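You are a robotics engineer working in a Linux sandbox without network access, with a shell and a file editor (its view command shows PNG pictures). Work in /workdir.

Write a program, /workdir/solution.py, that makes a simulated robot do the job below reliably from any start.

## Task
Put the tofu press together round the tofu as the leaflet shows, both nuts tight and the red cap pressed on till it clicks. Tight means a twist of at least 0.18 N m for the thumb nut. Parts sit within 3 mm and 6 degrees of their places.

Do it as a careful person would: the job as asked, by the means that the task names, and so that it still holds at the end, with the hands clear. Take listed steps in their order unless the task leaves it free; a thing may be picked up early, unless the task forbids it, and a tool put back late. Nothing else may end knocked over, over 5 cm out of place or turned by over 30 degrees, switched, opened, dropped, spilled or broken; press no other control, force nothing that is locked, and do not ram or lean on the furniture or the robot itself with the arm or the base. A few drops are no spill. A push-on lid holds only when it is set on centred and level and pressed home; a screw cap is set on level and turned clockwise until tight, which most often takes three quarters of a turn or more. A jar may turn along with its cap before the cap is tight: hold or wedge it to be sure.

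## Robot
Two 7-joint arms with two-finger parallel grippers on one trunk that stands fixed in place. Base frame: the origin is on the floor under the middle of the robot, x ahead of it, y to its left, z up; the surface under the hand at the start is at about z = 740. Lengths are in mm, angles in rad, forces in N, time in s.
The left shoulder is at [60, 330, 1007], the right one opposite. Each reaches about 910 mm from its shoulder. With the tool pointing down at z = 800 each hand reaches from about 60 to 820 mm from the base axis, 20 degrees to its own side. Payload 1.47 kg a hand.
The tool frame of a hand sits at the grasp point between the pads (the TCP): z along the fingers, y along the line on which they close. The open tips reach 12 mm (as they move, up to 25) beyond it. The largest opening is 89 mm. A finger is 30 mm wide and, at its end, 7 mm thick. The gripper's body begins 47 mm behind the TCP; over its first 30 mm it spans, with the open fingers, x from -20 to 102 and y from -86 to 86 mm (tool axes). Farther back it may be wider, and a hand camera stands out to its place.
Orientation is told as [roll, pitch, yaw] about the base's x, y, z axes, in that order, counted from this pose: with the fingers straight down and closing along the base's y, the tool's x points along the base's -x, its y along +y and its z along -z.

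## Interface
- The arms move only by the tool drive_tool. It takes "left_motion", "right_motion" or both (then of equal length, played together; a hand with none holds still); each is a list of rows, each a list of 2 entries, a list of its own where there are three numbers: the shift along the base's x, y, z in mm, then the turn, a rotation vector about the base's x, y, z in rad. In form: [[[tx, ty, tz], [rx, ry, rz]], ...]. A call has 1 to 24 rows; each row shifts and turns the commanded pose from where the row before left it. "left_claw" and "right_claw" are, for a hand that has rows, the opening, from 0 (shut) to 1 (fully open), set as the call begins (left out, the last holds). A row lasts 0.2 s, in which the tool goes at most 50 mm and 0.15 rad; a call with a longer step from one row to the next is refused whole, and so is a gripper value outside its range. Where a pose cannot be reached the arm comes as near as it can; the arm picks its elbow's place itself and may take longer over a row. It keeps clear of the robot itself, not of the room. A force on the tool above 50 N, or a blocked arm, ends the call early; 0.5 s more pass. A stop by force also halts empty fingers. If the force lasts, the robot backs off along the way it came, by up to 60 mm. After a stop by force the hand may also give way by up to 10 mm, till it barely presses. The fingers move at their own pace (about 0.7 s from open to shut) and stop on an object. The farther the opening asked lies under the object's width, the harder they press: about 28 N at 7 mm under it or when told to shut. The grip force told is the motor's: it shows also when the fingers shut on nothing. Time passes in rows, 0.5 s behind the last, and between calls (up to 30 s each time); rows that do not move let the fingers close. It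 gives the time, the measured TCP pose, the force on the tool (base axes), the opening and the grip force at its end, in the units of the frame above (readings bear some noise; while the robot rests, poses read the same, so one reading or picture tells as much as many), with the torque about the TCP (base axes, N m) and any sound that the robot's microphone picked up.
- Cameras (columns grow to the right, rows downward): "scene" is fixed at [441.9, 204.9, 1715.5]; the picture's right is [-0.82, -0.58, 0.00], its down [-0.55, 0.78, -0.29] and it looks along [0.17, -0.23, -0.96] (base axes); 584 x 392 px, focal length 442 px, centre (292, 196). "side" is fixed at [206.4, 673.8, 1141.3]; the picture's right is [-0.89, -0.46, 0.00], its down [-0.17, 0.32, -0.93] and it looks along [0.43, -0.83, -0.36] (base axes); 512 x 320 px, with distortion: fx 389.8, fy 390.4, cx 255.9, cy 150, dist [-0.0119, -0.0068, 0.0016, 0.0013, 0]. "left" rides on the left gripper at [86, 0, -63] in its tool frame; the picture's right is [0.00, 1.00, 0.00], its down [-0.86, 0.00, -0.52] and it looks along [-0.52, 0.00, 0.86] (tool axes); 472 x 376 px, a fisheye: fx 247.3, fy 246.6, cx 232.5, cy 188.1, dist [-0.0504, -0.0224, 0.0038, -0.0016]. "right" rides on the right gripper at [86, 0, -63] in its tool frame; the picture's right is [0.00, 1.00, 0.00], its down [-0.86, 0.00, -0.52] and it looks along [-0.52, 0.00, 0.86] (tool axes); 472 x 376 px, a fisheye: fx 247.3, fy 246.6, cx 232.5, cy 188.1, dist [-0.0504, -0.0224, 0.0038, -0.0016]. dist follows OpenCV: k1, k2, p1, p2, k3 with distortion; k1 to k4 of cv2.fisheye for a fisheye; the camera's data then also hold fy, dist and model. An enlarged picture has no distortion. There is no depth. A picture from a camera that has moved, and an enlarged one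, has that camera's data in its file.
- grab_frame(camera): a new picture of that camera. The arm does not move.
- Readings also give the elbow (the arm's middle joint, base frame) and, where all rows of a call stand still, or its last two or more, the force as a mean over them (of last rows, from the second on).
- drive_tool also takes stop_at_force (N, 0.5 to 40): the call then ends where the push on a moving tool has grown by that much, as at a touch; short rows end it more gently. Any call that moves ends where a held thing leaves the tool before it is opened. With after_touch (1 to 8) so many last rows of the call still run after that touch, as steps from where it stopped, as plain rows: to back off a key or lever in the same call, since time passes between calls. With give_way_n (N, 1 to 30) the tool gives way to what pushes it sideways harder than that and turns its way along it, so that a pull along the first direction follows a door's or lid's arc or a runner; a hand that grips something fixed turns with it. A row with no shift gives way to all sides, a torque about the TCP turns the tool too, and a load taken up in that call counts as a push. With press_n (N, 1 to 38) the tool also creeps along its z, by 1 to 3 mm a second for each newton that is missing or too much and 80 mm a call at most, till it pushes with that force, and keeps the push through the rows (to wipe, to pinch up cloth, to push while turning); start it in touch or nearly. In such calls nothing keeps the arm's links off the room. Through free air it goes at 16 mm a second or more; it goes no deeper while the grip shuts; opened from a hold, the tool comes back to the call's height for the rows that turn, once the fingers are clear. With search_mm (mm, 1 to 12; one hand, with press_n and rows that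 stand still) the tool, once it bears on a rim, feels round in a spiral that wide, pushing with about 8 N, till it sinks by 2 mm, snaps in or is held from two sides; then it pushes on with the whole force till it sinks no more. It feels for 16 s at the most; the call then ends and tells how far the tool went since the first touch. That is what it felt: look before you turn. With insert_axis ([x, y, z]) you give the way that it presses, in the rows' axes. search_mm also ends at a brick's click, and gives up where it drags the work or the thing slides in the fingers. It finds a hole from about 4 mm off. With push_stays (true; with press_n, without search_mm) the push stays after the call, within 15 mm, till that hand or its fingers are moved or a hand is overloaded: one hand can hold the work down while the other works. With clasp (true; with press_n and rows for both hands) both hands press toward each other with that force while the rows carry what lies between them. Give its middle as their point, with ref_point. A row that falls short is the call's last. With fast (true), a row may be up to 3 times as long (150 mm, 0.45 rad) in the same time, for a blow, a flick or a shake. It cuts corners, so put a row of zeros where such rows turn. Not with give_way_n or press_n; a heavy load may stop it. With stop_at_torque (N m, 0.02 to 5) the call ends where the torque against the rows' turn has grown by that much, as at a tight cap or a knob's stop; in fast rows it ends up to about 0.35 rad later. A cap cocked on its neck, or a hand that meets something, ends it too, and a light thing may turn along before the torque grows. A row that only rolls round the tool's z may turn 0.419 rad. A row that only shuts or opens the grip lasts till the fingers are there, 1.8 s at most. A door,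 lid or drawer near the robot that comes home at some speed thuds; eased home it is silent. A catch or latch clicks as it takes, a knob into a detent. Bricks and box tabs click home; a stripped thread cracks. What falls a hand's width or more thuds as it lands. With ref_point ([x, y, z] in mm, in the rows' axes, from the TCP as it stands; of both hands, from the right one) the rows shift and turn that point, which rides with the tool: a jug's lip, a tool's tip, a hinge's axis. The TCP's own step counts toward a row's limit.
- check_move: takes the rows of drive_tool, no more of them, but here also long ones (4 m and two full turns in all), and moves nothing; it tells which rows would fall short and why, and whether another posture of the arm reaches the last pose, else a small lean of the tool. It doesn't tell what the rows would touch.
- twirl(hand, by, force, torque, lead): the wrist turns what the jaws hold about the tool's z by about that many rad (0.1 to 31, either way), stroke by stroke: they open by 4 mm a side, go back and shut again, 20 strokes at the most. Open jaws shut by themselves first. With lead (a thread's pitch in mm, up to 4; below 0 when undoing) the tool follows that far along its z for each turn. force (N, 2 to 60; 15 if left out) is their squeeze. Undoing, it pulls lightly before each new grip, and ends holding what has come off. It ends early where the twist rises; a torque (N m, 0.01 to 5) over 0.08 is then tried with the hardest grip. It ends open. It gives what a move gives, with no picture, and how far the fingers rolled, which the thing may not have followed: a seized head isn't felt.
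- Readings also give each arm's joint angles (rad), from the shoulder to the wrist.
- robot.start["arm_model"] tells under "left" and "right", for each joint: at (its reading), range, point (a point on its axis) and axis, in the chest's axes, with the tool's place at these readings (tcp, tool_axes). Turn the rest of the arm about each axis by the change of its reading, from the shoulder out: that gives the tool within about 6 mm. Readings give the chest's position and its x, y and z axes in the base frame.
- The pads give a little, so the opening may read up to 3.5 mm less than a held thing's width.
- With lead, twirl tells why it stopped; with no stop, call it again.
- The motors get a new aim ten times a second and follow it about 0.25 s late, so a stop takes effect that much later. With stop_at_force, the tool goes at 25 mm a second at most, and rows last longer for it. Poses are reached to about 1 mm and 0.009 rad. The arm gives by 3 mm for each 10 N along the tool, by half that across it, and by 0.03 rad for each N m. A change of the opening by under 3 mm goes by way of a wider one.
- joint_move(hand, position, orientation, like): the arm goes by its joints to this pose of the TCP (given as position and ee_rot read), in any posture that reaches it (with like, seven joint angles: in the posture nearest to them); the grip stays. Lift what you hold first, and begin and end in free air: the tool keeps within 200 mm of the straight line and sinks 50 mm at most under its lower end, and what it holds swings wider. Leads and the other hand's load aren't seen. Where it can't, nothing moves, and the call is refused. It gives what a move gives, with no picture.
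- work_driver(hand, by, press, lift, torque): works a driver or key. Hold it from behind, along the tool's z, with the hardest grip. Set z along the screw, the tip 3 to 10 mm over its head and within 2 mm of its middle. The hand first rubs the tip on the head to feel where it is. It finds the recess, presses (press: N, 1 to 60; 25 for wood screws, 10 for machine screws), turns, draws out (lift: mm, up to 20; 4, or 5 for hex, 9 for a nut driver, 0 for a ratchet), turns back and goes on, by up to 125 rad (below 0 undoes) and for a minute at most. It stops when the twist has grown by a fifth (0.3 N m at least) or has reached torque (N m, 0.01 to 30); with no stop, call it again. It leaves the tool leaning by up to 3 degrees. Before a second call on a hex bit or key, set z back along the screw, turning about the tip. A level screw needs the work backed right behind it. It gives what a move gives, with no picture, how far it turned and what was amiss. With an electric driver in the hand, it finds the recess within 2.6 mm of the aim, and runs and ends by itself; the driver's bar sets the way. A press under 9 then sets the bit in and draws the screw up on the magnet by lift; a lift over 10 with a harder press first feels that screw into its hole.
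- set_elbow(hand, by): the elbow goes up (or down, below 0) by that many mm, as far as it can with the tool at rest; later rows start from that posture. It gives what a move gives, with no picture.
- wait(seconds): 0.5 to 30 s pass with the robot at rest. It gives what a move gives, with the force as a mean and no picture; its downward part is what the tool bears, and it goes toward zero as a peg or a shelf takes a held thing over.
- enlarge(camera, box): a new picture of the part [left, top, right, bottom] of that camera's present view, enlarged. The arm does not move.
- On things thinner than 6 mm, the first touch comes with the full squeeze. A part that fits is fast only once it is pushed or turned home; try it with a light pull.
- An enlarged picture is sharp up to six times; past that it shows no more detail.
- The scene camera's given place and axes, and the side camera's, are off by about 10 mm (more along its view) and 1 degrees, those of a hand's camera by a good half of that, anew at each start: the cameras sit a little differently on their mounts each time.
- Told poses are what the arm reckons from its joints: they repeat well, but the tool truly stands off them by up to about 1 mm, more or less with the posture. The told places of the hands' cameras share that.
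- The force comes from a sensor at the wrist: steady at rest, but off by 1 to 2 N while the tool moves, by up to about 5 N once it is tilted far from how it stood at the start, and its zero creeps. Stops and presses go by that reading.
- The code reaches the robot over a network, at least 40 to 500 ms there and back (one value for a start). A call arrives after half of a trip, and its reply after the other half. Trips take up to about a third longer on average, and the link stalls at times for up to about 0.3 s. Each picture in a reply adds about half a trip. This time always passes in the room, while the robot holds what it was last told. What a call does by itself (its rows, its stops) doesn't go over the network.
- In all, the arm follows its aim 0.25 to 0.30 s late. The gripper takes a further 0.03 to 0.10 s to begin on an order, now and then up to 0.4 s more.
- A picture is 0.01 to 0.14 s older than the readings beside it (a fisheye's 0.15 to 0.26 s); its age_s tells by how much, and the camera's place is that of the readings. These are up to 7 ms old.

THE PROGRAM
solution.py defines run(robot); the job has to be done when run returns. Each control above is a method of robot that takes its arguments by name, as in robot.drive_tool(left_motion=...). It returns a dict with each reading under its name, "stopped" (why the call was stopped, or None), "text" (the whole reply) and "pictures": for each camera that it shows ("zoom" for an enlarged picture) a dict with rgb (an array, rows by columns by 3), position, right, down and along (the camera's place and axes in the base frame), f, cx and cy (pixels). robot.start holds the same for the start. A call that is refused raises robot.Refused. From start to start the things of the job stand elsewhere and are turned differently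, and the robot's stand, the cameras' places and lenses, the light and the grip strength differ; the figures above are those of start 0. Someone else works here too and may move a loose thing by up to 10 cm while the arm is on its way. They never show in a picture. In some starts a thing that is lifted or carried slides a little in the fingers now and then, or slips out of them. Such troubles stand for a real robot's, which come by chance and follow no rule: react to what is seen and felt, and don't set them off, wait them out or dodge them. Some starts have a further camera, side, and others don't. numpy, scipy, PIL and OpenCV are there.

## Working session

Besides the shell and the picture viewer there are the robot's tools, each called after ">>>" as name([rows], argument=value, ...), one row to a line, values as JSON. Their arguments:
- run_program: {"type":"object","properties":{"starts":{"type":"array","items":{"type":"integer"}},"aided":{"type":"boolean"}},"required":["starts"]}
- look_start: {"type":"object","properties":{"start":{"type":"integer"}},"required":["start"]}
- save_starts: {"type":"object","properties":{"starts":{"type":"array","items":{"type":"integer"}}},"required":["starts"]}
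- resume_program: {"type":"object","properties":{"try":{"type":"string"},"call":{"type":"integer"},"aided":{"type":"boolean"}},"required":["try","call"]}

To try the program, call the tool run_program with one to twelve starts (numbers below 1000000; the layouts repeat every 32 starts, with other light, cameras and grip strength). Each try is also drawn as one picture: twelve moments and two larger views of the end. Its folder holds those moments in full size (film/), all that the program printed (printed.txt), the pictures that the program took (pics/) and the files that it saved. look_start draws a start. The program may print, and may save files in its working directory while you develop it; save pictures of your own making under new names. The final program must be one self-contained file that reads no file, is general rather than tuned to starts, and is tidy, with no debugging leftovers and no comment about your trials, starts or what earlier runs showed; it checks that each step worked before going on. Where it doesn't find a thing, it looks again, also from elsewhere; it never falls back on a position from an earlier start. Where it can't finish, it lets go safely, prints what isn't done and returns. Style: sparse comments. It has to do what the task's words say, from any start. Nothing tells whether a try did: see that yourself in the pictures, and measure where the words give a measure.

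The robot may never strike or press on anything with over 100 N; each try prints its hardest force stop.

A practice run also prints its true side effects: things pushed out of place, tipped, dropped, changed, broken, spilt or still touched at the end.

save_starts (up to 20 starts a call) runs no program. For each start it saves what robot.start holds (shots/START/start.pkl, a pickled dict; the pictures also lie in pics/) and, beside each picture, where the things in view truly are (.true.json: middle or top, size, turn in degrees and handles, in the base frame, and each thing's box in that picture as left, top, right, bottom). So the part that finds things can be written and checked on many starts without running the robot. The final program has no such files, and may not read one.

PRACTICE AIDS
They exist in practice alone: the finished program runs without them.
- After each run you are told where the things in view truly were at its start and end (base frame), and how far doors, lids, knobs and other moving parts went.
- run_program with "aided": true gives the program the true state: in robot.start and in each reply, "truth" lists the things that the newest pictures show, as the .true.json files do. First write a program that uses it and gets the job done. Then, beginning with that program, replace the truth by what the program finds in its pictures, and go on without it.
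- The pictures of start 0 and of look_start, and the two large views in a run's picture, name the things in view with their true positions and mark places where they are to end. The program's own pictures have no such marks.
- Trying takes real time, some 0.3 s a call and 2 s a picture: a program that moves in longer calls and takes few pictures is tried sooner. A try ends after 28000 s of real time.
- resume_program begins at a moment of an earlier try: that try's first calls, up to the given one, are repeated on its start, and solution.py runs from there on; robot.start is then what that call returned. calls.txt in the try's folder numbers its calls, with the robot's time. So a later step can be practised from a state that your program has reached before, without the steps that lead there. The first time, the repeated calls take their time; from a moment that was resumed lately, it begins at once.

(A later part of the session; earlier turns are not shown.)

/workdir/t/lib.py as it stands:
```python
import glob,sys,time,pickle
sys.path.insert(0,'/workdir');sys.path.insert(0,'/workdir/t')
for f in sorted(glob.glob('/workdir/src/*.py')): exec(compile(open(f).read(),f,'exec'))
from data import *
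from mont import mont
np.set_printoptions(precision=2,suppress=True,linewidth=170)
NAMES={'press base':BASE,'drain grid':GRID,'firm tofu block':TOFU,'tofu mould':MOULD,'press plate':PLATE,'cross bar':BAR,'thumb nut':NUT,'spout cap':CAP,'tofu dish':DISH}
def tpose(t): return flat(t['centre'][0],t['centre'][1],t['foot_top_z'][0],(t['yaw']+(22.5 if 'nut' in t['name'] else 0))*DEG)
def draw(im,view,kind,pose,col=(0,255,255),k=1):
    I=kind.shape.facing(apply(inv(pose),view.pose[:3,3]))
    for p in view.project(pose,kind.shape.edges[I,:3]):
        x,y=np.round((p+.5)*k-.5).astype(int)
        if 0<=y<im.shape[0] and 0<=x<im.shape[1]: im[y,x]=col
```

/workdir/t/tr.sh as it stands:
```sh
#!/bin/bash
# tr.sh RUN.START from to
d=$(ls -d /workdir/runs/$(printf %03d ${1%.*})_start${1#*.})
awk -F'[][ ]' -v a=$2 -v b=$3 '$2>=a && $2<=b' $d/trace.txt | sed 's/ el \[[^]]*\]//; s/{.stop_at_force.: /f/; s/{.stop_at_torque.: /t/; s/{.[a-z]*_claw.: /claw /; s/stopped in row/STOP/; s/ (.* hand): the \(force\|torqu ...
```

```bash
cd /workdir && t/tr.sh 20.47 100 260 | grep -v set_elbow
```

```text
[100 148s]   . l 4 [ 21.4 -65.7 -66.9]  [321.3, 334.4, 940.0] F [-0.4, 0.4, -0.3] M -0.01 w 88.7 0.1 j7 -1.967 
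[101 151s]   . l 3 [ 32.2 -99.2   0. ]  [353.6, 235.9, 940.3] F [-0.2, -0.1, 0.2] M 0.01 w 88.7 0.1 j7 -1.965 
[102 152s]   . l 4 [  42.8 -132.1   -0.3]  [396.1, 102.5, 939.6] F [-0.2, 0.0, 0.0] M 0.0 w 88.7 0.0 j7 -2.032 
[103 155s]   . l 9 [  64.6 -195.8    0.4]  [461.3, -93.3, 940.9] F [-0.3, 0.1, 0.1] M 0.0 w 88.7 0.1 j7 -2.222 
[104 155s]    fit base 0.75 [498.5 -92.  747.1] 149.0 [0.7 1.8] d [ 1.6 -4.6  7.1] err [-0.7  3.2  7.6] -180.0 tilt 2/0
[104 155s]    fit base 0.75 [498.5 -92.  747.4] 149.0 [0.9 2.2] d [ 0.  -0.   0.2] err [-0.4  3.6  7.8] -180.0 tilt 2/0
[104 155s]    fit base 0.87 [498.6 -91.5 745.4] -30.9 [-0.3 -0.4] d [ 0.1  0.4 -1.7] err [-1.7  1.   5.9] 0.1 tilt 0/0
[105 160s]   . l 13 [ 24.4 -35.6  -0.9]  [485.1, -129.5, 939.3] F [-0.3, 0.2, 0.2] M -0.01 w 88.7 0.1 j7 -1.094 
[106 160s]    fit base 0.63 [497.  -84.5 735.1] 148.9 [ 0.2 -0.1] d [-0.5  8.5 -4.9] err [-2.8  8.4 -4.4] 179.9 tilt 0/0
[106 160s]    fit base 0.62 [496.9 -84.3 734.8] 149.0 [ 0.2 -0.3] d [-0.1  0.2 -0.3] err [-2.8  8.3 -4.7] 180.0 tilt 0/0
[106 160s]    fit base 0.88 [497.6 -94.3 744.4] -30.9 [ 0.4 -0.8] d [ 0.6 -9.7  9.4] err [-2.  -2.2  4.9] 0.1 tilt 1/0
[107 164s]   . l 13 [43.3  8.9  0.7]  [528.3, -120.8, 940.3] F [-0.3, 0.3, 0.1] M 0.01 w 88.7 0.0 j7 -0.066 
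[108 164s]    fit base 0.64 [498.9 -96.4 744. ] 148.9 [0.1 0. ] d [ 0.8 -2.4  4. ] err [-1.  -3.4  4.5] 179.9 tilt 0/0
[108 164s]    fit base 0.65 [498.9 -96.4 744. ] 148.9 [0.1 0. ] d [0. 0. 0.] err [-1.  -3.4  4.5] 179.9 tilt 0/0
[108 164s]    fit base 0.88 [499.6 -97.  744.3] -30.9 [0.8 0.2] d [ 0.7 -0.5  0.3] err [ 0.5 -3.7  4.8] 0.1 tilt 1/0
[109 169s]   . l 13 [10.  42.5 -0.3]  [538.7, -78.2, 940.0] F [-0.1, 0.1, 0.2] M 0.01 w 88.7 0.0 j7 0.967 
[110 169s]    fit base 0.92 [503.3 -96.3 744.9] -30.9 [0.2 0.9] d [0.2 2.2 4.9] err [ 3.5 -2.2  5.4] 0.1 tilt 1/0
[110 169s]    fit base 0.93 [503.3 -96.3 744.9] -30.9 [0.2 1. ] d [-0. -0. -0.] err [ 3.5 -2.1  5.4] 0.1 tilt 1/0
[110 169s]    fit base 0.67 [503.3 -96.3 744.9] 149.1 [0.2 1. ] d [ 0. -0. -0.] err [ 3.6 -2.2  5.4] -179.9 tilt 1/0
[111 173s]   . l 13 [-35.   26.3   0. ]  [503.4, -51.9, 939.8] F [-0.3, 0.2, 0.1] M -0.01 w 88.7 0.0 j7 2.061 
[112 173s]    fit base 0.89 [503.8 -93.  745.4] -31.0 [-0.5  0.6] d [1.4 2.5 5.4] err [3.2 0.6 5.8] -0.0 tilt 1/0
[112 173s]    fit base 0.91 [503.8 -93.  745.3] -31.0 [-0.6  0.6] d [-0. -0. -0.] err [3.1 0.6 5.8] 0.0 tilt 1/0
[112 173s]    fit base 0.68 [503.8 -93.  745.4] 149.0 [-0.4  0.6] d [ 0. -0.  0.] err [3.3 0.7 5.9] 180.0 tilt 1/0
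[113 173s] chose left tilt 10 cost 0.17 open 63 
[120 185s]   . l 21 [-41.5 202.4 -14.8]  [460.7, 150.4, 925.4] F [-0.4, -0.1, 0.7] M 0.02 w 88.7 0.1 j7 -0.866 
[121 188s]   . l 14 [-19.5 100.9 -61.7]  [441.3, 251.5, 863.7] F [-0.1, 0.1, 0.2] M 0.01 w 88.7 0.1 j7 -2.443 
[122 190s]   . l 1 [0. 0. 0.] claw 63.0} [441.3, 251.5, 863.7] F [-0.2, 0.3, 0.0] M 0.01 w 62.8 0.0 j7 -2.442 
[123 190s]    fit tofu 1.00 [440.4 247.6 740.1] 35.4 [ 0. -0.] d [ 3.9 -0.3  0.1] err [ 1.4 -0.4  0.1] -0.6 tilt 0/0
[124 190s] chose left tilt 10 cost 0.17 open 63 
[125 192s]   . l 4 [  3.8  -0.5 -52.9]  [445.4, 250.3, 810.2] F [0.1, 0.2, 0.4] M 0.01 w 62.8 0.0 j7 -2.58 
[126 193s]   . l 2 [-0.1  0.3 -1.7]  [445.2, 250.4, 809.1] F [0.0, 0.2, 0.4] M 0.01 w 62.8 0.1 j7 -2.581 
[127 193s]    fit tofu 1.00 [440.4 247.6 740. ] 35.4 [0. 0.] d [-0.  0. -0.] err [ 1.4 -0.4  0. ] -0.6 tilt 0/0
[128 196s]   . l 12 [ -4.8  -2.8 -33.3] f4} [440.8, 248.5, 774.9] F [-0.2, 0.1, 0.4] M 0.0 w 62.8 0.0 j7 -2.653 
[129 197s]   . l 1 [0. 0. 0.] claw 43.4} [441.0, 248.5, 775.2] F [-0.1, 0.3, 1.0] M 0.02 w 44.5 3.2 j7 -2.651 
[130 199s]   . l 6 [ 0.  0. 25.] f8} [439.9, 248.7, 799.9] F [-0.2, 0.2, -1.8] M 0.02 w 44.5 3.1 j7 -2.588 
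[131 199s]    moved firm tofu block [438. 248. 782.] -145.0 0
[131 199s]    fit tofu 1.00 [439.7 247.8 764. ] 35.3 [-0.4 -0.1] d [ 0.6 -0.2 -0.7] err [ 1.6 -0.2  0. ] 0.3 tilt 0/0
[132 199s] -- insert left real 347 cpu 43
[133 203s]   . l 14 [ 113.4 -194.5    0. ]  [553.8, 53.4, 800.1] F [0.0, 0.5, -1.6] M -0.01 w 44.5 3.4 j7 -0.705 
[136 208s]   . l 9 [ -49.2 -140.7   38.4]  [504.0, -87.2, 839.0] F [-0.1, 0.2, -1.6] M 0.01 w 44.5 3.4 j7 0.087 
[137 208s]    moved firm tofu block [504. -87. 822.] -31.0 0
[137 208s]    fit tofu 0.48 [505.  -87.4 803.1] 148.9 [0.  0.1] d [ 0.  -0.1 -0. ] err [ 1.  -0.4 -0.9] -0.1 tilt 0/0
[137 208s]    fit tofu 1.00 [505.6 -88.3 802.7] 148.6 [ 0.3 -0. ] d [ 0.7 -1.  -0.4] err [ 1.7 -1.3 -1.3] -0.4 tilt 0/0
[137 208s]    fit base 0.91 [503.5 -95.5 739.8] -31.0 [-0. -0.] d [ 2.8 -1.4 -0.2] err [ 3.5 -2.5  0.3] 0.0 tilt 0/0
[138 210s]   . l 3 [  1.8  -0.4 -17. ]  [506.1, -87.9, 821.6] F [-0.1, 0.2, -1.6] M 0.0 w 44.5 3.4 j7 0.093 
[139 211s]   . l 2 [-0.2  0.2 -1.8]  [506.3, -88.0, 819.9] F [0.0, 0.1, -1.5] M 0.01 w 44.5 3.1 j7 0.091 
[140 213s]   . l 6 [ 0.   0.  -7.9] f3} [506.3, -87.5, 815.4] F [-0.1, 0.2, -1.2] M 0.01 w 44.5 3.6 j7 0.089 STOP 6
[141 214s]   . l 1 [0. 0. 0.] claw 56.5} [506.4, -87.6, 815.5] F [-0.2, 0.0, 0.2] M 0.01 w 56.3 0.1 j7 0.089 
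[142 215s]   . l 5 [ 0.  0. 65.]  [506.2, -87.4, 880.4] F [-0.4, 0.4, 0.2] M 0.0 w 56.3 0.0 j7 0.131 
[142 215s] -- verify left tofu real 373 cpu 43
[143 215s]    moved firm tofu block [507. -88. 798.] -31.0 0
[143 215s]    fit base 0.92 [501.1 -94.2 739.7] -31.0 [ 0. -0.] d [-2.4  1.3 -0.1] err [ 1.1 -1.2  0.2] 0.0 tilt 0/0
[143 215s]    fit tofu 0.99 [508.1 -89.1 779.6] -30.7 [ 0. -0.] d [ 2.9 -1.7 -0.1] err [ 1.1 -1.1 -0.4] 0.3 tilt 0/0
[143 215s] !! SETBACK the tofu does not sit in its place
[143 215s] -- clear_hands real 375 cpu 43
[144 218s]   . l 10 [-103.2  243.7   44.6]  [401.8, 156.3, 924.8] F [0.2, 0.3, 0.5] M 0.0 w 56.3 0.0 j7 0.569 
[145 220s]   . l 4 [-50.3 121.8   0.2]  [352.3, 278.4, 925.2] F [0.2, -0.5, 0.1] M 0.02 w 56.3 0.0 j7 0.656 
[147 222s]   . l 2 [-26.8  61.2   0. ]  [324.9, 339.2, 925.0] F [-0.4, 0.3, 0.5] M 0.02 w 56.3 0.1 j7 0.414 
[148 224s]   . l 6 [-25.   60.8  81.9]  [300.7, 400.2, 1007.4] F [0.0, 0.0, 0.2] M 0.01 w 56.3 0.1 j7 0.37 
[149 224s] -- search tofu real 387 cpu 44
[151 224s] -- inspect tofu real 391 cpu 45
[152 227s]   . r 1 [0. 0. 0.] claw 88.9} [300.3, -400.2, 1006.7] F [-0.1, 0.2, 0.2] M 0.01 w 88.4 0.0 j7 1.642 
[153 228s]   . r 4 [ 38.3  50.4 -66.7]  [338.0, -349.5, 940.1] F [-0.2, 0.4, 0.3] M 0.03 w 88.4 0.0 j7 1.758 
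[154 230s]   . r 5 [ 96.2 125.8  -0.1]  [434.6, -223.5, 939.7] F [-0.5, 0.3, -0.2] M 0.01 w 88.4 0.0 j7 2.011 
[155 232s]   . r 7 [ 76.1 100.7   0.3]  [510.5, -123.4, 940.2] F [-0.2, 0.2, 0.2] M 0.01 w 88.4 0.0 j7 2.213 
[157 236s]   . r 16 [46.9 30.6 -0.2]  [557.5, -92.3, 940.2] F [-0.3, 0.3, 0.1] M 0.0 w 88.4 0.0 j7 0.733 
[159 240s]   . r 16 [-28.4  47.3  -0.2]  [528.3, -45.5, 939.8] F [-0.3, 0.2, 0.0] M 0.0 w 88.4 0.1 j7 -0.649 
[161 244s]   . r 16 [-48.  -26.    0.2]  [480.7, -71.9, 940.4] F [-0.1, 0.3, 0.3] M 0.01 w 88.4 0.0 j7 -2.213 
[162 244s] GATHER tofu v050 [518.0, -84.0, 760.0] [506.9, -86.8, 792.5] err [-0.1  1.2 -5.5] 31.0 tilt 0/0
[163 246s]   . r 5 [-12.   -3.   -0.4]  [468.5, -74.5, 939.9] F [0.0, 0.2, 0.2] M 0.01 w 88.4 0.0 j7 -2.244 
[165 250s]   . r 16 [48.9 26.4  0.1]  [517.8, -48.9, 940.2] F [-0.3, 0.2, 0.3] M 0.01 w 88.4 0.1 j7 -0.66 
[167 254s]   . r 16 [ 28.1 -46.8  -0.2]  [545.7, -95.1, 939.9] F [-0.1, 0.3, 0.3] M 0.0 w 88.4 0.0 j7 0.724 
[169 258s]   . r 16 [-46.3 -30.9   0.1]  [498.3, -126.3, 940.1] F [-0.2, 0.2, 0.2] M 0.01 w 88.4 0.0 j7 2.204 
[170 258s] MADE_OUT tofu v054 [506.9, -86.8, 792.5] ((0, 0, 0), array([506.8, -86.5, 779.2]), 'err [-0.2  1.5 -0.8] 1.2 tilt 0/0')
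[170 258s] == mount tofu real 427 cpu 48
[171 258s] == mount mould real 431 cpu 48
[171 258s] -- check_stack real 431 cpu 49
[172 263s]   . r 5 [-5.  -7.2 -0.1]  [493.5, -133.3, 939.8] F [-0.1, 0.3, 0.2] M 0.02 w 88.4 0.1 j7 2.199 
[174 267s]   . r 16 [46.5 29.8  0.2]  [540.4, -103.5, 939.5] F [-0.4, 0.3, 0.2] M 0.02 w 88.4 0.1 j7 0.723 
[176 271s]   . r 16 [-28.6  47.8   0.5]  [512.0, -55.7, 940.0] F [-0.4, 0.1, 0.0] M 0.01 w 88.4 0.1 j7 -0.677 
[178 275s]   . r 16 [-49.  -26.4   0. ]  [462.2, -82.4, 940.1] F [-0.2, 0.3, 0.3] M 0.0 w 88.4 0.0 j7 -2.264 
[179 275s]    fit base 0.84 [500.  -91.5 739.9] -30.2 [-0. -0.] d [-1.   2.8  0.2] err [0.  1.5 0.4] 0.8 tilt 0/0
[179 275s]    fit tofu 0.80 [506.6 -86.4 779.6] -29.8 [-0. -0.] d [ 2.6 -1.9 -0.3] err [-0.4  1.5 -0.4] 1.2 tilt 0/0
[179 275s] !! SETBACK the tofu has left its place
[179 275s] -- clear_hands real 451 cpu 50
[180 278s]   . r 6 [ -73.8 -144.4    0. ]  [388.2, -226.2, 940.5] F [-0.1, 0.5, 0.1] M 0.01 w 88.4 0.0 j7 -2.217 
[181 280s]   . r 4 [ -58.8 -116.1   -0.4]  [329.1, -342.7, 939.4] F [-0.3, 0.3, -0.1] M 0.01 w 88.4 0.1 j7 -2.201 
[182 281s]   . r 6 [-29.2 -57.3  67.5]  [300.1, -399.5, 1007.3] F [-0.1, 0.3, 0.5] M 0.01 w 88.4 0.1 j7 -2.196 
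[183 281s] -- search tofu real 459 cpu 51
[185 281s] -- inspect tofu real 464 cpu 52
[186 285s]   . r 4 [ 32.8  59.6 -67.3]  [332.8, -340.4, 940.1] F [-0.3, 0.2, 0.3] M 0.01 w 88.4 0.1 j7 -2.199 
[187 287s]   . r 4 [ 65.6 119.7  -0.1]  [398.8, -220.5, 939.7] F [-0.3, 0.1, 0.6] M 0.01 w 88.4 0.0 j7 -2.201 
[188 289s]   . r 8 [ 81.5 148.8   0.3]  [480.3, -71.9, 940.4] F [-0.3, 0.2, 0.1] M 0.01 w 88.4 0.1 j7 -2.231 
[190 293s]   . r 16 [48.8 26.6 -0.4]  [529.8, -45.7, 940.3] F [-0.2, 0.1, 0.3] M 0.01 w 88.4 0.0 j7 -0.686 
[192 297s]   . r 16 [ 27.5 -47.4  -0.3]  [557.2, -92.0, 939.6] F [-0.2, 0.2, 0.3] M 0.02 w 88.4 0.0 j7 0.71 
[194 301s]   . r 16 [-46.5 -31.1   0.4]  [510.2, -123.4, 940.0] F [-0.1, 0.0, 0.2] M 0.01 w 88.4 0.1 j7 2.196 
[195 301s] GATHER tofu v066 [518.0, -84.0, 760.0] [506.8, -86.8, 792.5] err [-0.2  1.2 -5.5] 31.0 tilt 0/0
[196 303s]   . r 5 [-11.   -2.7   0. ]  [499.2, -126.7, 939.7] F [0.0, 0.4, 0.5] M 0.01 w 88.4 0.2 j7 2.199 
[198 307s]   . r 16 [46.5 30.9  0.3]  [546.0, -95.1, 940.4] F [-0.2, 0.4, 0.2] M 0.01 w 88.4 0.0 j7 0.702 
[200 311s]   . r 16 [-28.8  46.9  -0.4]  [517.7, -48.6, 940.4] F [-0.1, 0.2, 0.3] M 0.01 w 88.4 0.0 j7 -0.691 
[202 315s]   . r 16 [-49.1 -26.3  -0.4]  [467.9, -74.6, 939.3] F [-0.1, 0.3, 0.3] M 0.02 w 88.4 0.1 j7 -2.243 
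[203 315s] MADE_OUT tofu v070 [506.8, -86.8, 792.5] ((0, 0, 0), array([506.9, -86.6, 779.3]), 'err [-0.1  1.4 -0.7] 1.0 tilt 0/0')
[203 315s] == mount tofu real 509 cpu 55
[203 315s] -- move_aside tofu real 510 cpu 56
[203 315s] -- take tofu real 510 cpu 56
[204 315s] chose right tilt 10 cost 0.17 open 63 relay
[205 322s]   . r 7 [ 44.  -14.9 -36.3]  [512.2, -89.7, 903.7] F [-0.7, 0.2, 0.3] M 0.02 w 88.4 0.0 j7 -2.183 
[206 323s]   . r 1 [0. 0. 0.] claw 63.0} [512.2, -89.7, 903.8] F [-0.7, 0.1, 0.2] M 0.02 w 62.5 0.2 j7 -2.183 
[207 323s]    fit tofu 0.94 [506.3 -86.9 779.3] -30.2 [ 0. -0.] d [-0.5 -0.3 -0. ] err [-0.7  1.1 -0.7] 0.8 tilt 0/0
[207 323s]    fit base 0.87 [499.5 -91.9 740. ] -30.2 [-0. -0.] d [-0.5 -0.4  0.1] err [-0.5  1.1  0.5] 0.8 tilt 0/0
[208 323s] chose right tilt 10 cost 0.17 open 63 relay
[209 326s]   . r 4 [ -1.4  -0.6 -53.7]  [510.9, -90.2, 849.6] F [-0.6, 0.2, 0.4] M 0.01 w 62.5 0.1 j7 -2.182 
[210 327s]   . r 2 [-0.  -0.  -1.7]  [510.9, -90.1, 847.7] F [-0.7, -0.1, 0.2] M 0.01 w 62.5 0.0 j7 -2.173 
[211 327s]    fit tofu 0.94 [506.4 -87.1 779.6] -30.1 [-0.  0.] d [0.6 0.3 0.2] err [-0.6  0.9 -0.4] 0.9 tilt 0/0
[212 330s]   . r 11 [ -4.5   3.  -32.3] f4} [506.2, -87.2, 815.9] F [-0.7, 0.0, 0.3] M 0.01 w 62.5 0.1 j7 -2.159 
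[213 331s]   . r 1 [0. 0. 0.] claw 43.4} [506.2, -87.2, 816.2] F [-0.3, 0.0, 0.6] M 0.01 w 44.8 2.8 j7 -2.159 
[214 333s]   . r 6 [ 0.  0. 25.] f8} [506.9, -86.7, 841.8] F [-0.5, 0.1, -1.6] M 0.01 w 44.8 2.2 j7 -2.162 
[215 333s]    moved firm tofu block [507. -87. 823.] -30.0 0
[215 333s]    fit tofu 0.99 [507.  -86.6 805. ] -29.9 [-0.5  0.1] d [-0.1  0.1 -0.3] err [-0.2  0.4 -0. ] 0.1 tilt 0/0
[216 333s] -- lay_down right real 539 cpu 60
[218 337s]   . r 8 [ 57.3 118.6 -47. ]  [563.1, 31.3, 794.0] F [-0.4, -0.2, -1.6] M 0.01 w 44.8 1.9 j7 -1.981 
[219 340s]   . r 13 [  0.   0. -24.] f2.5} [563.7, 31.8, 776.6] F [-0.7, 0.1, -1.6] M 0.02 w 44.8 2.6 j7 -1.981 STOP 12
[220 341s]   . r 1 [0. 0. 0.] claw 56.8} [563.8, 31.9, 776.9] F [-0.5, 0.1, 0.5] M 0.03 w 56.3 0.0 j7 -1.981 
[221 342s]   . r 5 [ 0.  0. 65.]  [563.7, 31.2, 841.8] F [-0.4, 0.0, 0.3] M 0.02 w 56.3 0.0 j7 -1.976 
[221 342s] -- check_stack real 553 cpu 60
[222 344s]   . r 1 [0. 0. 0.] claw 88.9} [563.7, 31.2, 841.6] F [-0.4, -0.1, 0.2] M 0.02 w 88.4 0.1 j7 -1.976 
[224 348s]   . r 12 [-102.5 -111.1   98.1]  [461.1, -79.4, 939.5] F [-0.1, 0.5, 0.2] M 0.02 w 88.4 0.0 j7 -2.271 
[225 348s]    moved firm tofu block [564.  31. 758.] -30.0 0
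[226 352s]   . r 16 [48.9 26.1  0.5]  [510.5, -53.2, 940.0] F [-0.1, 0.1, 0.1] M 0.01 w 88.4 0.1 j7 -0.766 
[228 356s]   . r 16 [ 28.  -47.8   0. ]  [537.5, -100.9, 940.1] F [-0.1, 0.4, 0.2] M 0.02 w 88.4 0.0 j7 0.634 
[230 360s]   . r 16 [-45.6 -30.3  -0.1]  [492.2, -131.3, 940.2] F [-0.2, 0.6, 0.2] M 0.01 w 88.4 0.0 j7 2.178 
[231 360s]    fit base 0.91 [499.8 -91.7 740.2] -30.3 [-0. -0.] d [0.3 0.2 0.2] err [-0.2  1.3  0.7] 0.7 tilt 0/0
[231 360s]    fit grid 0.97 [503.9 -84.6 763.2] -30.3 [-0. -0.] d [ 0.1  0.2 -1. ] err [-0.1  1.4 -0.8] 0.7 tilt 0/0
[231 360s] -- take tofu real 575 cpu 61
[232 360s] chose right tilt 10 cost 0.17 open 63 
[233 366s]   . r 15 [ 66.2 166.2 -76.5]  [558.2, 35.0, 863.8] F [0.2, 0.4, 0.2] M 0.0 w 88.4 0.1 j7 1.255 
[234 367s]   . r 1 [0. 0. 0.] claw 63.0} [558.2, 35.0, 863.8] F [0.1, 0.4, 0.3] M 0.0 w 62.5 0.0 j7 1.255 
[235 367s]    fit tofu 1.00 [564.   32.6 740.1] -29.7 [-0. -0.] d [0.6 0.5 0.1] err [-0.   1.6  0.1] 0.3 tilt 0/0
[235 367s]    fit base 0.90 [500.3 -92.6 740.2] -30.3 [-0. -0.] d [ 0.5 -0.9 -0.1] err [0.3 0.4 0.7] 0.7 tilt 0/0
[236 367s] chose right tilt 10 cost 0.17 open 63 
[237 370s]   . r 4 [  0.7   0.4 -53. ]  [559.1, 35.7, 811.2] F [0.2, 0.6, 0.5] M -0.01 w 62.5 0.1 j7 1.267 
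[238 371s]   . r 2 [-0.1 -0.1 -2.2]  [559.2, 35.4, 807.9] F [0.0, 0.5, 0.5] M 0.0 w 62.5 0.0 j7 1.26 
[239 371s]    fit tofu 0.97 [564.4  32.7 740.2] -29.7 [ 0. -0.] d [0.4 0.1 0.2] err [0.4 1.7 0.2] 0.3 tilt 0/0
[240 374s]   . r 11 [  5.2  -2.7 -31.9] f4} [564.3, 33.6, 776.4] F [0.1, 0.7, 0.3] M -0.01 w 62.5 0.0 j7 1.258 
[241 375s]   . r 1 [0. 0. 0.] claw 43.4} [564.5, 33.6, 776.7] F [0.1, 0.5, 0.4] M -0.02 w 44.5 4.1 j7 1.25 
[242 377s]   . r 6 [ 0.  0. 25.] f8} [564.2, 33.2, 802.5] F [0.1, 0.7, 0.1] M 0.0 w 42.5 0.0 j7 1.244 
[242 377s] !! SETBACK the tofu has slipped out of the right hand
[242 377s] -- clear_hands real 597 cpu 64
[243 378s]   . r 13 [-148.7 -243.7  122.5]  [567.5, 34.6, 827.0] F [1.2, 0.6, 5.6] M -0.02 w 42.8 0.4 j7 1.243 STOP 2 (right hand): the held thing
[243 378s] !! SETBACK the right hand was stopped: STOP 2 (right hand): the held thing left the tool
[243 378s] -- clear_hands real 598 cpu 64
[244 381s]   . r 12 [-150.5 -244.5   98. ]  [412.6, -212.3, 916.1] F [-0.2, 0.5, 0.2] M 0.0 w 42.5 0.1 j7 1.553 
[245 383s]   . r 4 [ -62.5 -106.2    8.9]  [350.7, -318.6, 924.8] F [-0.3, 0.6, 0.4] M 0.01 w 42.8 0.0 j7 1.623 
[247 385s]   . r 3 [-34.1 -54.1  82. ]  [315.6, -373.2, 1007.1] F [-0.5, 0.2, 0.4] M 0.01 w 42.5 0.1 j7 1.511 
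[248 387s]   . r 4 [-15.7 -26.8  -0.2]  [300.6, -399.3, 1007.1] F [-0.2, 0.3, 0.3] M 0.02 w 42.5 0.1 j7 1.503 
[249 387s] -- search tofu real 609 cpu 65
[251 387s] -- inspect tofu real 614 cpu 66
[252 390s]   . l 1 [0. 0. 0.] claw 88.9} [300.7, 400.2, 1007.0] F [0.6, 0.2, -0.1] M 0.0 w 88.7 0.1 j7 0.368 
[254 392s]   . l 4 [ 40.3 -53.3 -66.9]  [340.8, 346.3, 940.0] F [0.7, -0.1, -0.3] M 0.0 w 88.7 0.0 j7 0.562 
[255 395s]   . l 5 [ 101.3 -132.4    0. ]  [442.5, 215.5, 940.2] F [0.3, 0.0, -0.8] M -0.01 w 88.7 0.0 j7 1.325 
[256 398s]   . l 9 [ 120.7 -161.4   -0.2]  [562.5, 52.9, 939.6] F [0.4, 0.2, -0.2] M 0.0 w 88.7 0.1 j7 2.318 
[258 402s]   . l 16 [ 45.4 -31.7   0.4]  [608.6, 22.4, 939.9] F [0.4, 0.2, -0.1] M 0.01 w 88.7 0.1 j7 0.897 
```

```bash
cd /workdir && grep -n "^\[137 \|^\[143 " runs/020_start47/trace.txt | grep look; cat t/show.py; cat t/state.py; echo; grep -n "insert" runs/020_start4/trace.txt runs/020_start6/trace.txt
```

```text
224:[137 208s] look left v042
235:[143 215s] look left v043
exec(open('/workdir/t/lib.py').read())
KINDS={k.name:k for k in (*NAMES.values(),LEAFLET)}
def getview(run,i):
    d=pickle.load(open(glob.glob(f"/workdir/runs/{int(str(run).split(chr(46))[0]):03d}_start{(str(run).split(chr(46))+[chr(42)])[1]}"+f'/v{int(i):03d}.pkl')[0],'rb'))
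    class C: correction=d['corr'];wood=d['wood'];mount=d['mount'] if 'mount' in d else told_pose(d['pic'])
    v=View(d['pic'],C);v.clear=np.unpackbits(d['clear'])[:v.clear.size].reshape(v.clear.shape);return v,d
if __name__=='__main__':
    ims=[]
    for a in sys.argv[2:]:
        r,i=a.split(':') if ':' in a else (sys.argv[1],a)
        v,d=getview(r,i);im=d['pic']['rgb'].copy();held=[a[2] for a in d['arms']]
        for n,p,m in d['things']:
            if p is not None and n not in held: draw(im,v,KINDS[n],p)
        for p,w,n,h in d['arms']:
            if n: draw(im,v,KINDS[n],p@h,(255,0,255))
        im[cv2.morphologyEx(v.clear,cv2.MORPH_GRADIENT,np.ones((2,2)))>0]=(60,60,255);ims.append(im)
    mont(ims,'/workdir/t/a.png',min(len(ims),3))
exec(open('/workdir/t/show.py').read().split("if __name__")[0])
class R0:
    class Refused(Exception):pass
def job_at(run,i):
    v,D=getview(run,i);R=R0();n=int(run.split('.')[1]);R.start=load(n if n in STARTS else 0);J=Job(R);T=J.table
    for t,(n,p,m) in zip((T.leaflet,T.base,T.dish,*T.parts),D['things']): t.pose,t.mounted=p,m
    for a,(p,w,n,h) in zip(T.arms,D['arms']): a.pose,a.width=p,w;a.joints[6]=a.winding(p)-PI
    return J,v,D

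runs/020_start4/trace.txt:171:[109 192s] -- insert right real 341 cpu 35
runs/020_start4/trace.txt:216:[140 248s] -- insert left real 431 cpu 41
runs/020_start4/trace.txt:258:[167 290s] -- insert left real 496 cpu 44
runs/020_start4/trace.txt:302:[197 338s] -- insert right real 559 cpu 49
runs/020_start4/trace.txt:341:[222 383s] -- insert right real 632 cpu 54
runs/020_start4/trace.txt:416:[270 455s] -- insert right real 751 cpu 60
runs/020_start4/trace.txt:462:[300 508s] -- insert left real 826 cpu 66
runs/020_start4/trace.txt:575:[388 668s] -- insert right real 1117 cpu 75
runs/020_start6/trace.txt:89:[49 104s] -- insert right real 214 cpu 34
runs/020_start6/trace.txt:136:[82 160s] -- insert right real 291 cpu 39
runs/020_start6/trace.txt:230:[144 270s] -- insert left real 443 cpu 47
runs/020_start6/trace.txt:281:[176 328s] -- insert right real 519 cpu 51
runs/020_start6/trace.txt:364:[241 449s] -- insert right real 672 cpu 61
runs/020_start6/trace.txt:408:[266 497s] -- insert right real 743 cpu 68
runs/020_start6/trace.txt:447:[290 536s] -- insert right real 801 cpu 72
runs/020_start6/trace.txt:530:[350 633s] -- insert right real 949 cpu 84
runs/020_start6/trace.txt:639:[437 795s] -- insert right real 1237 cpu 93
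```

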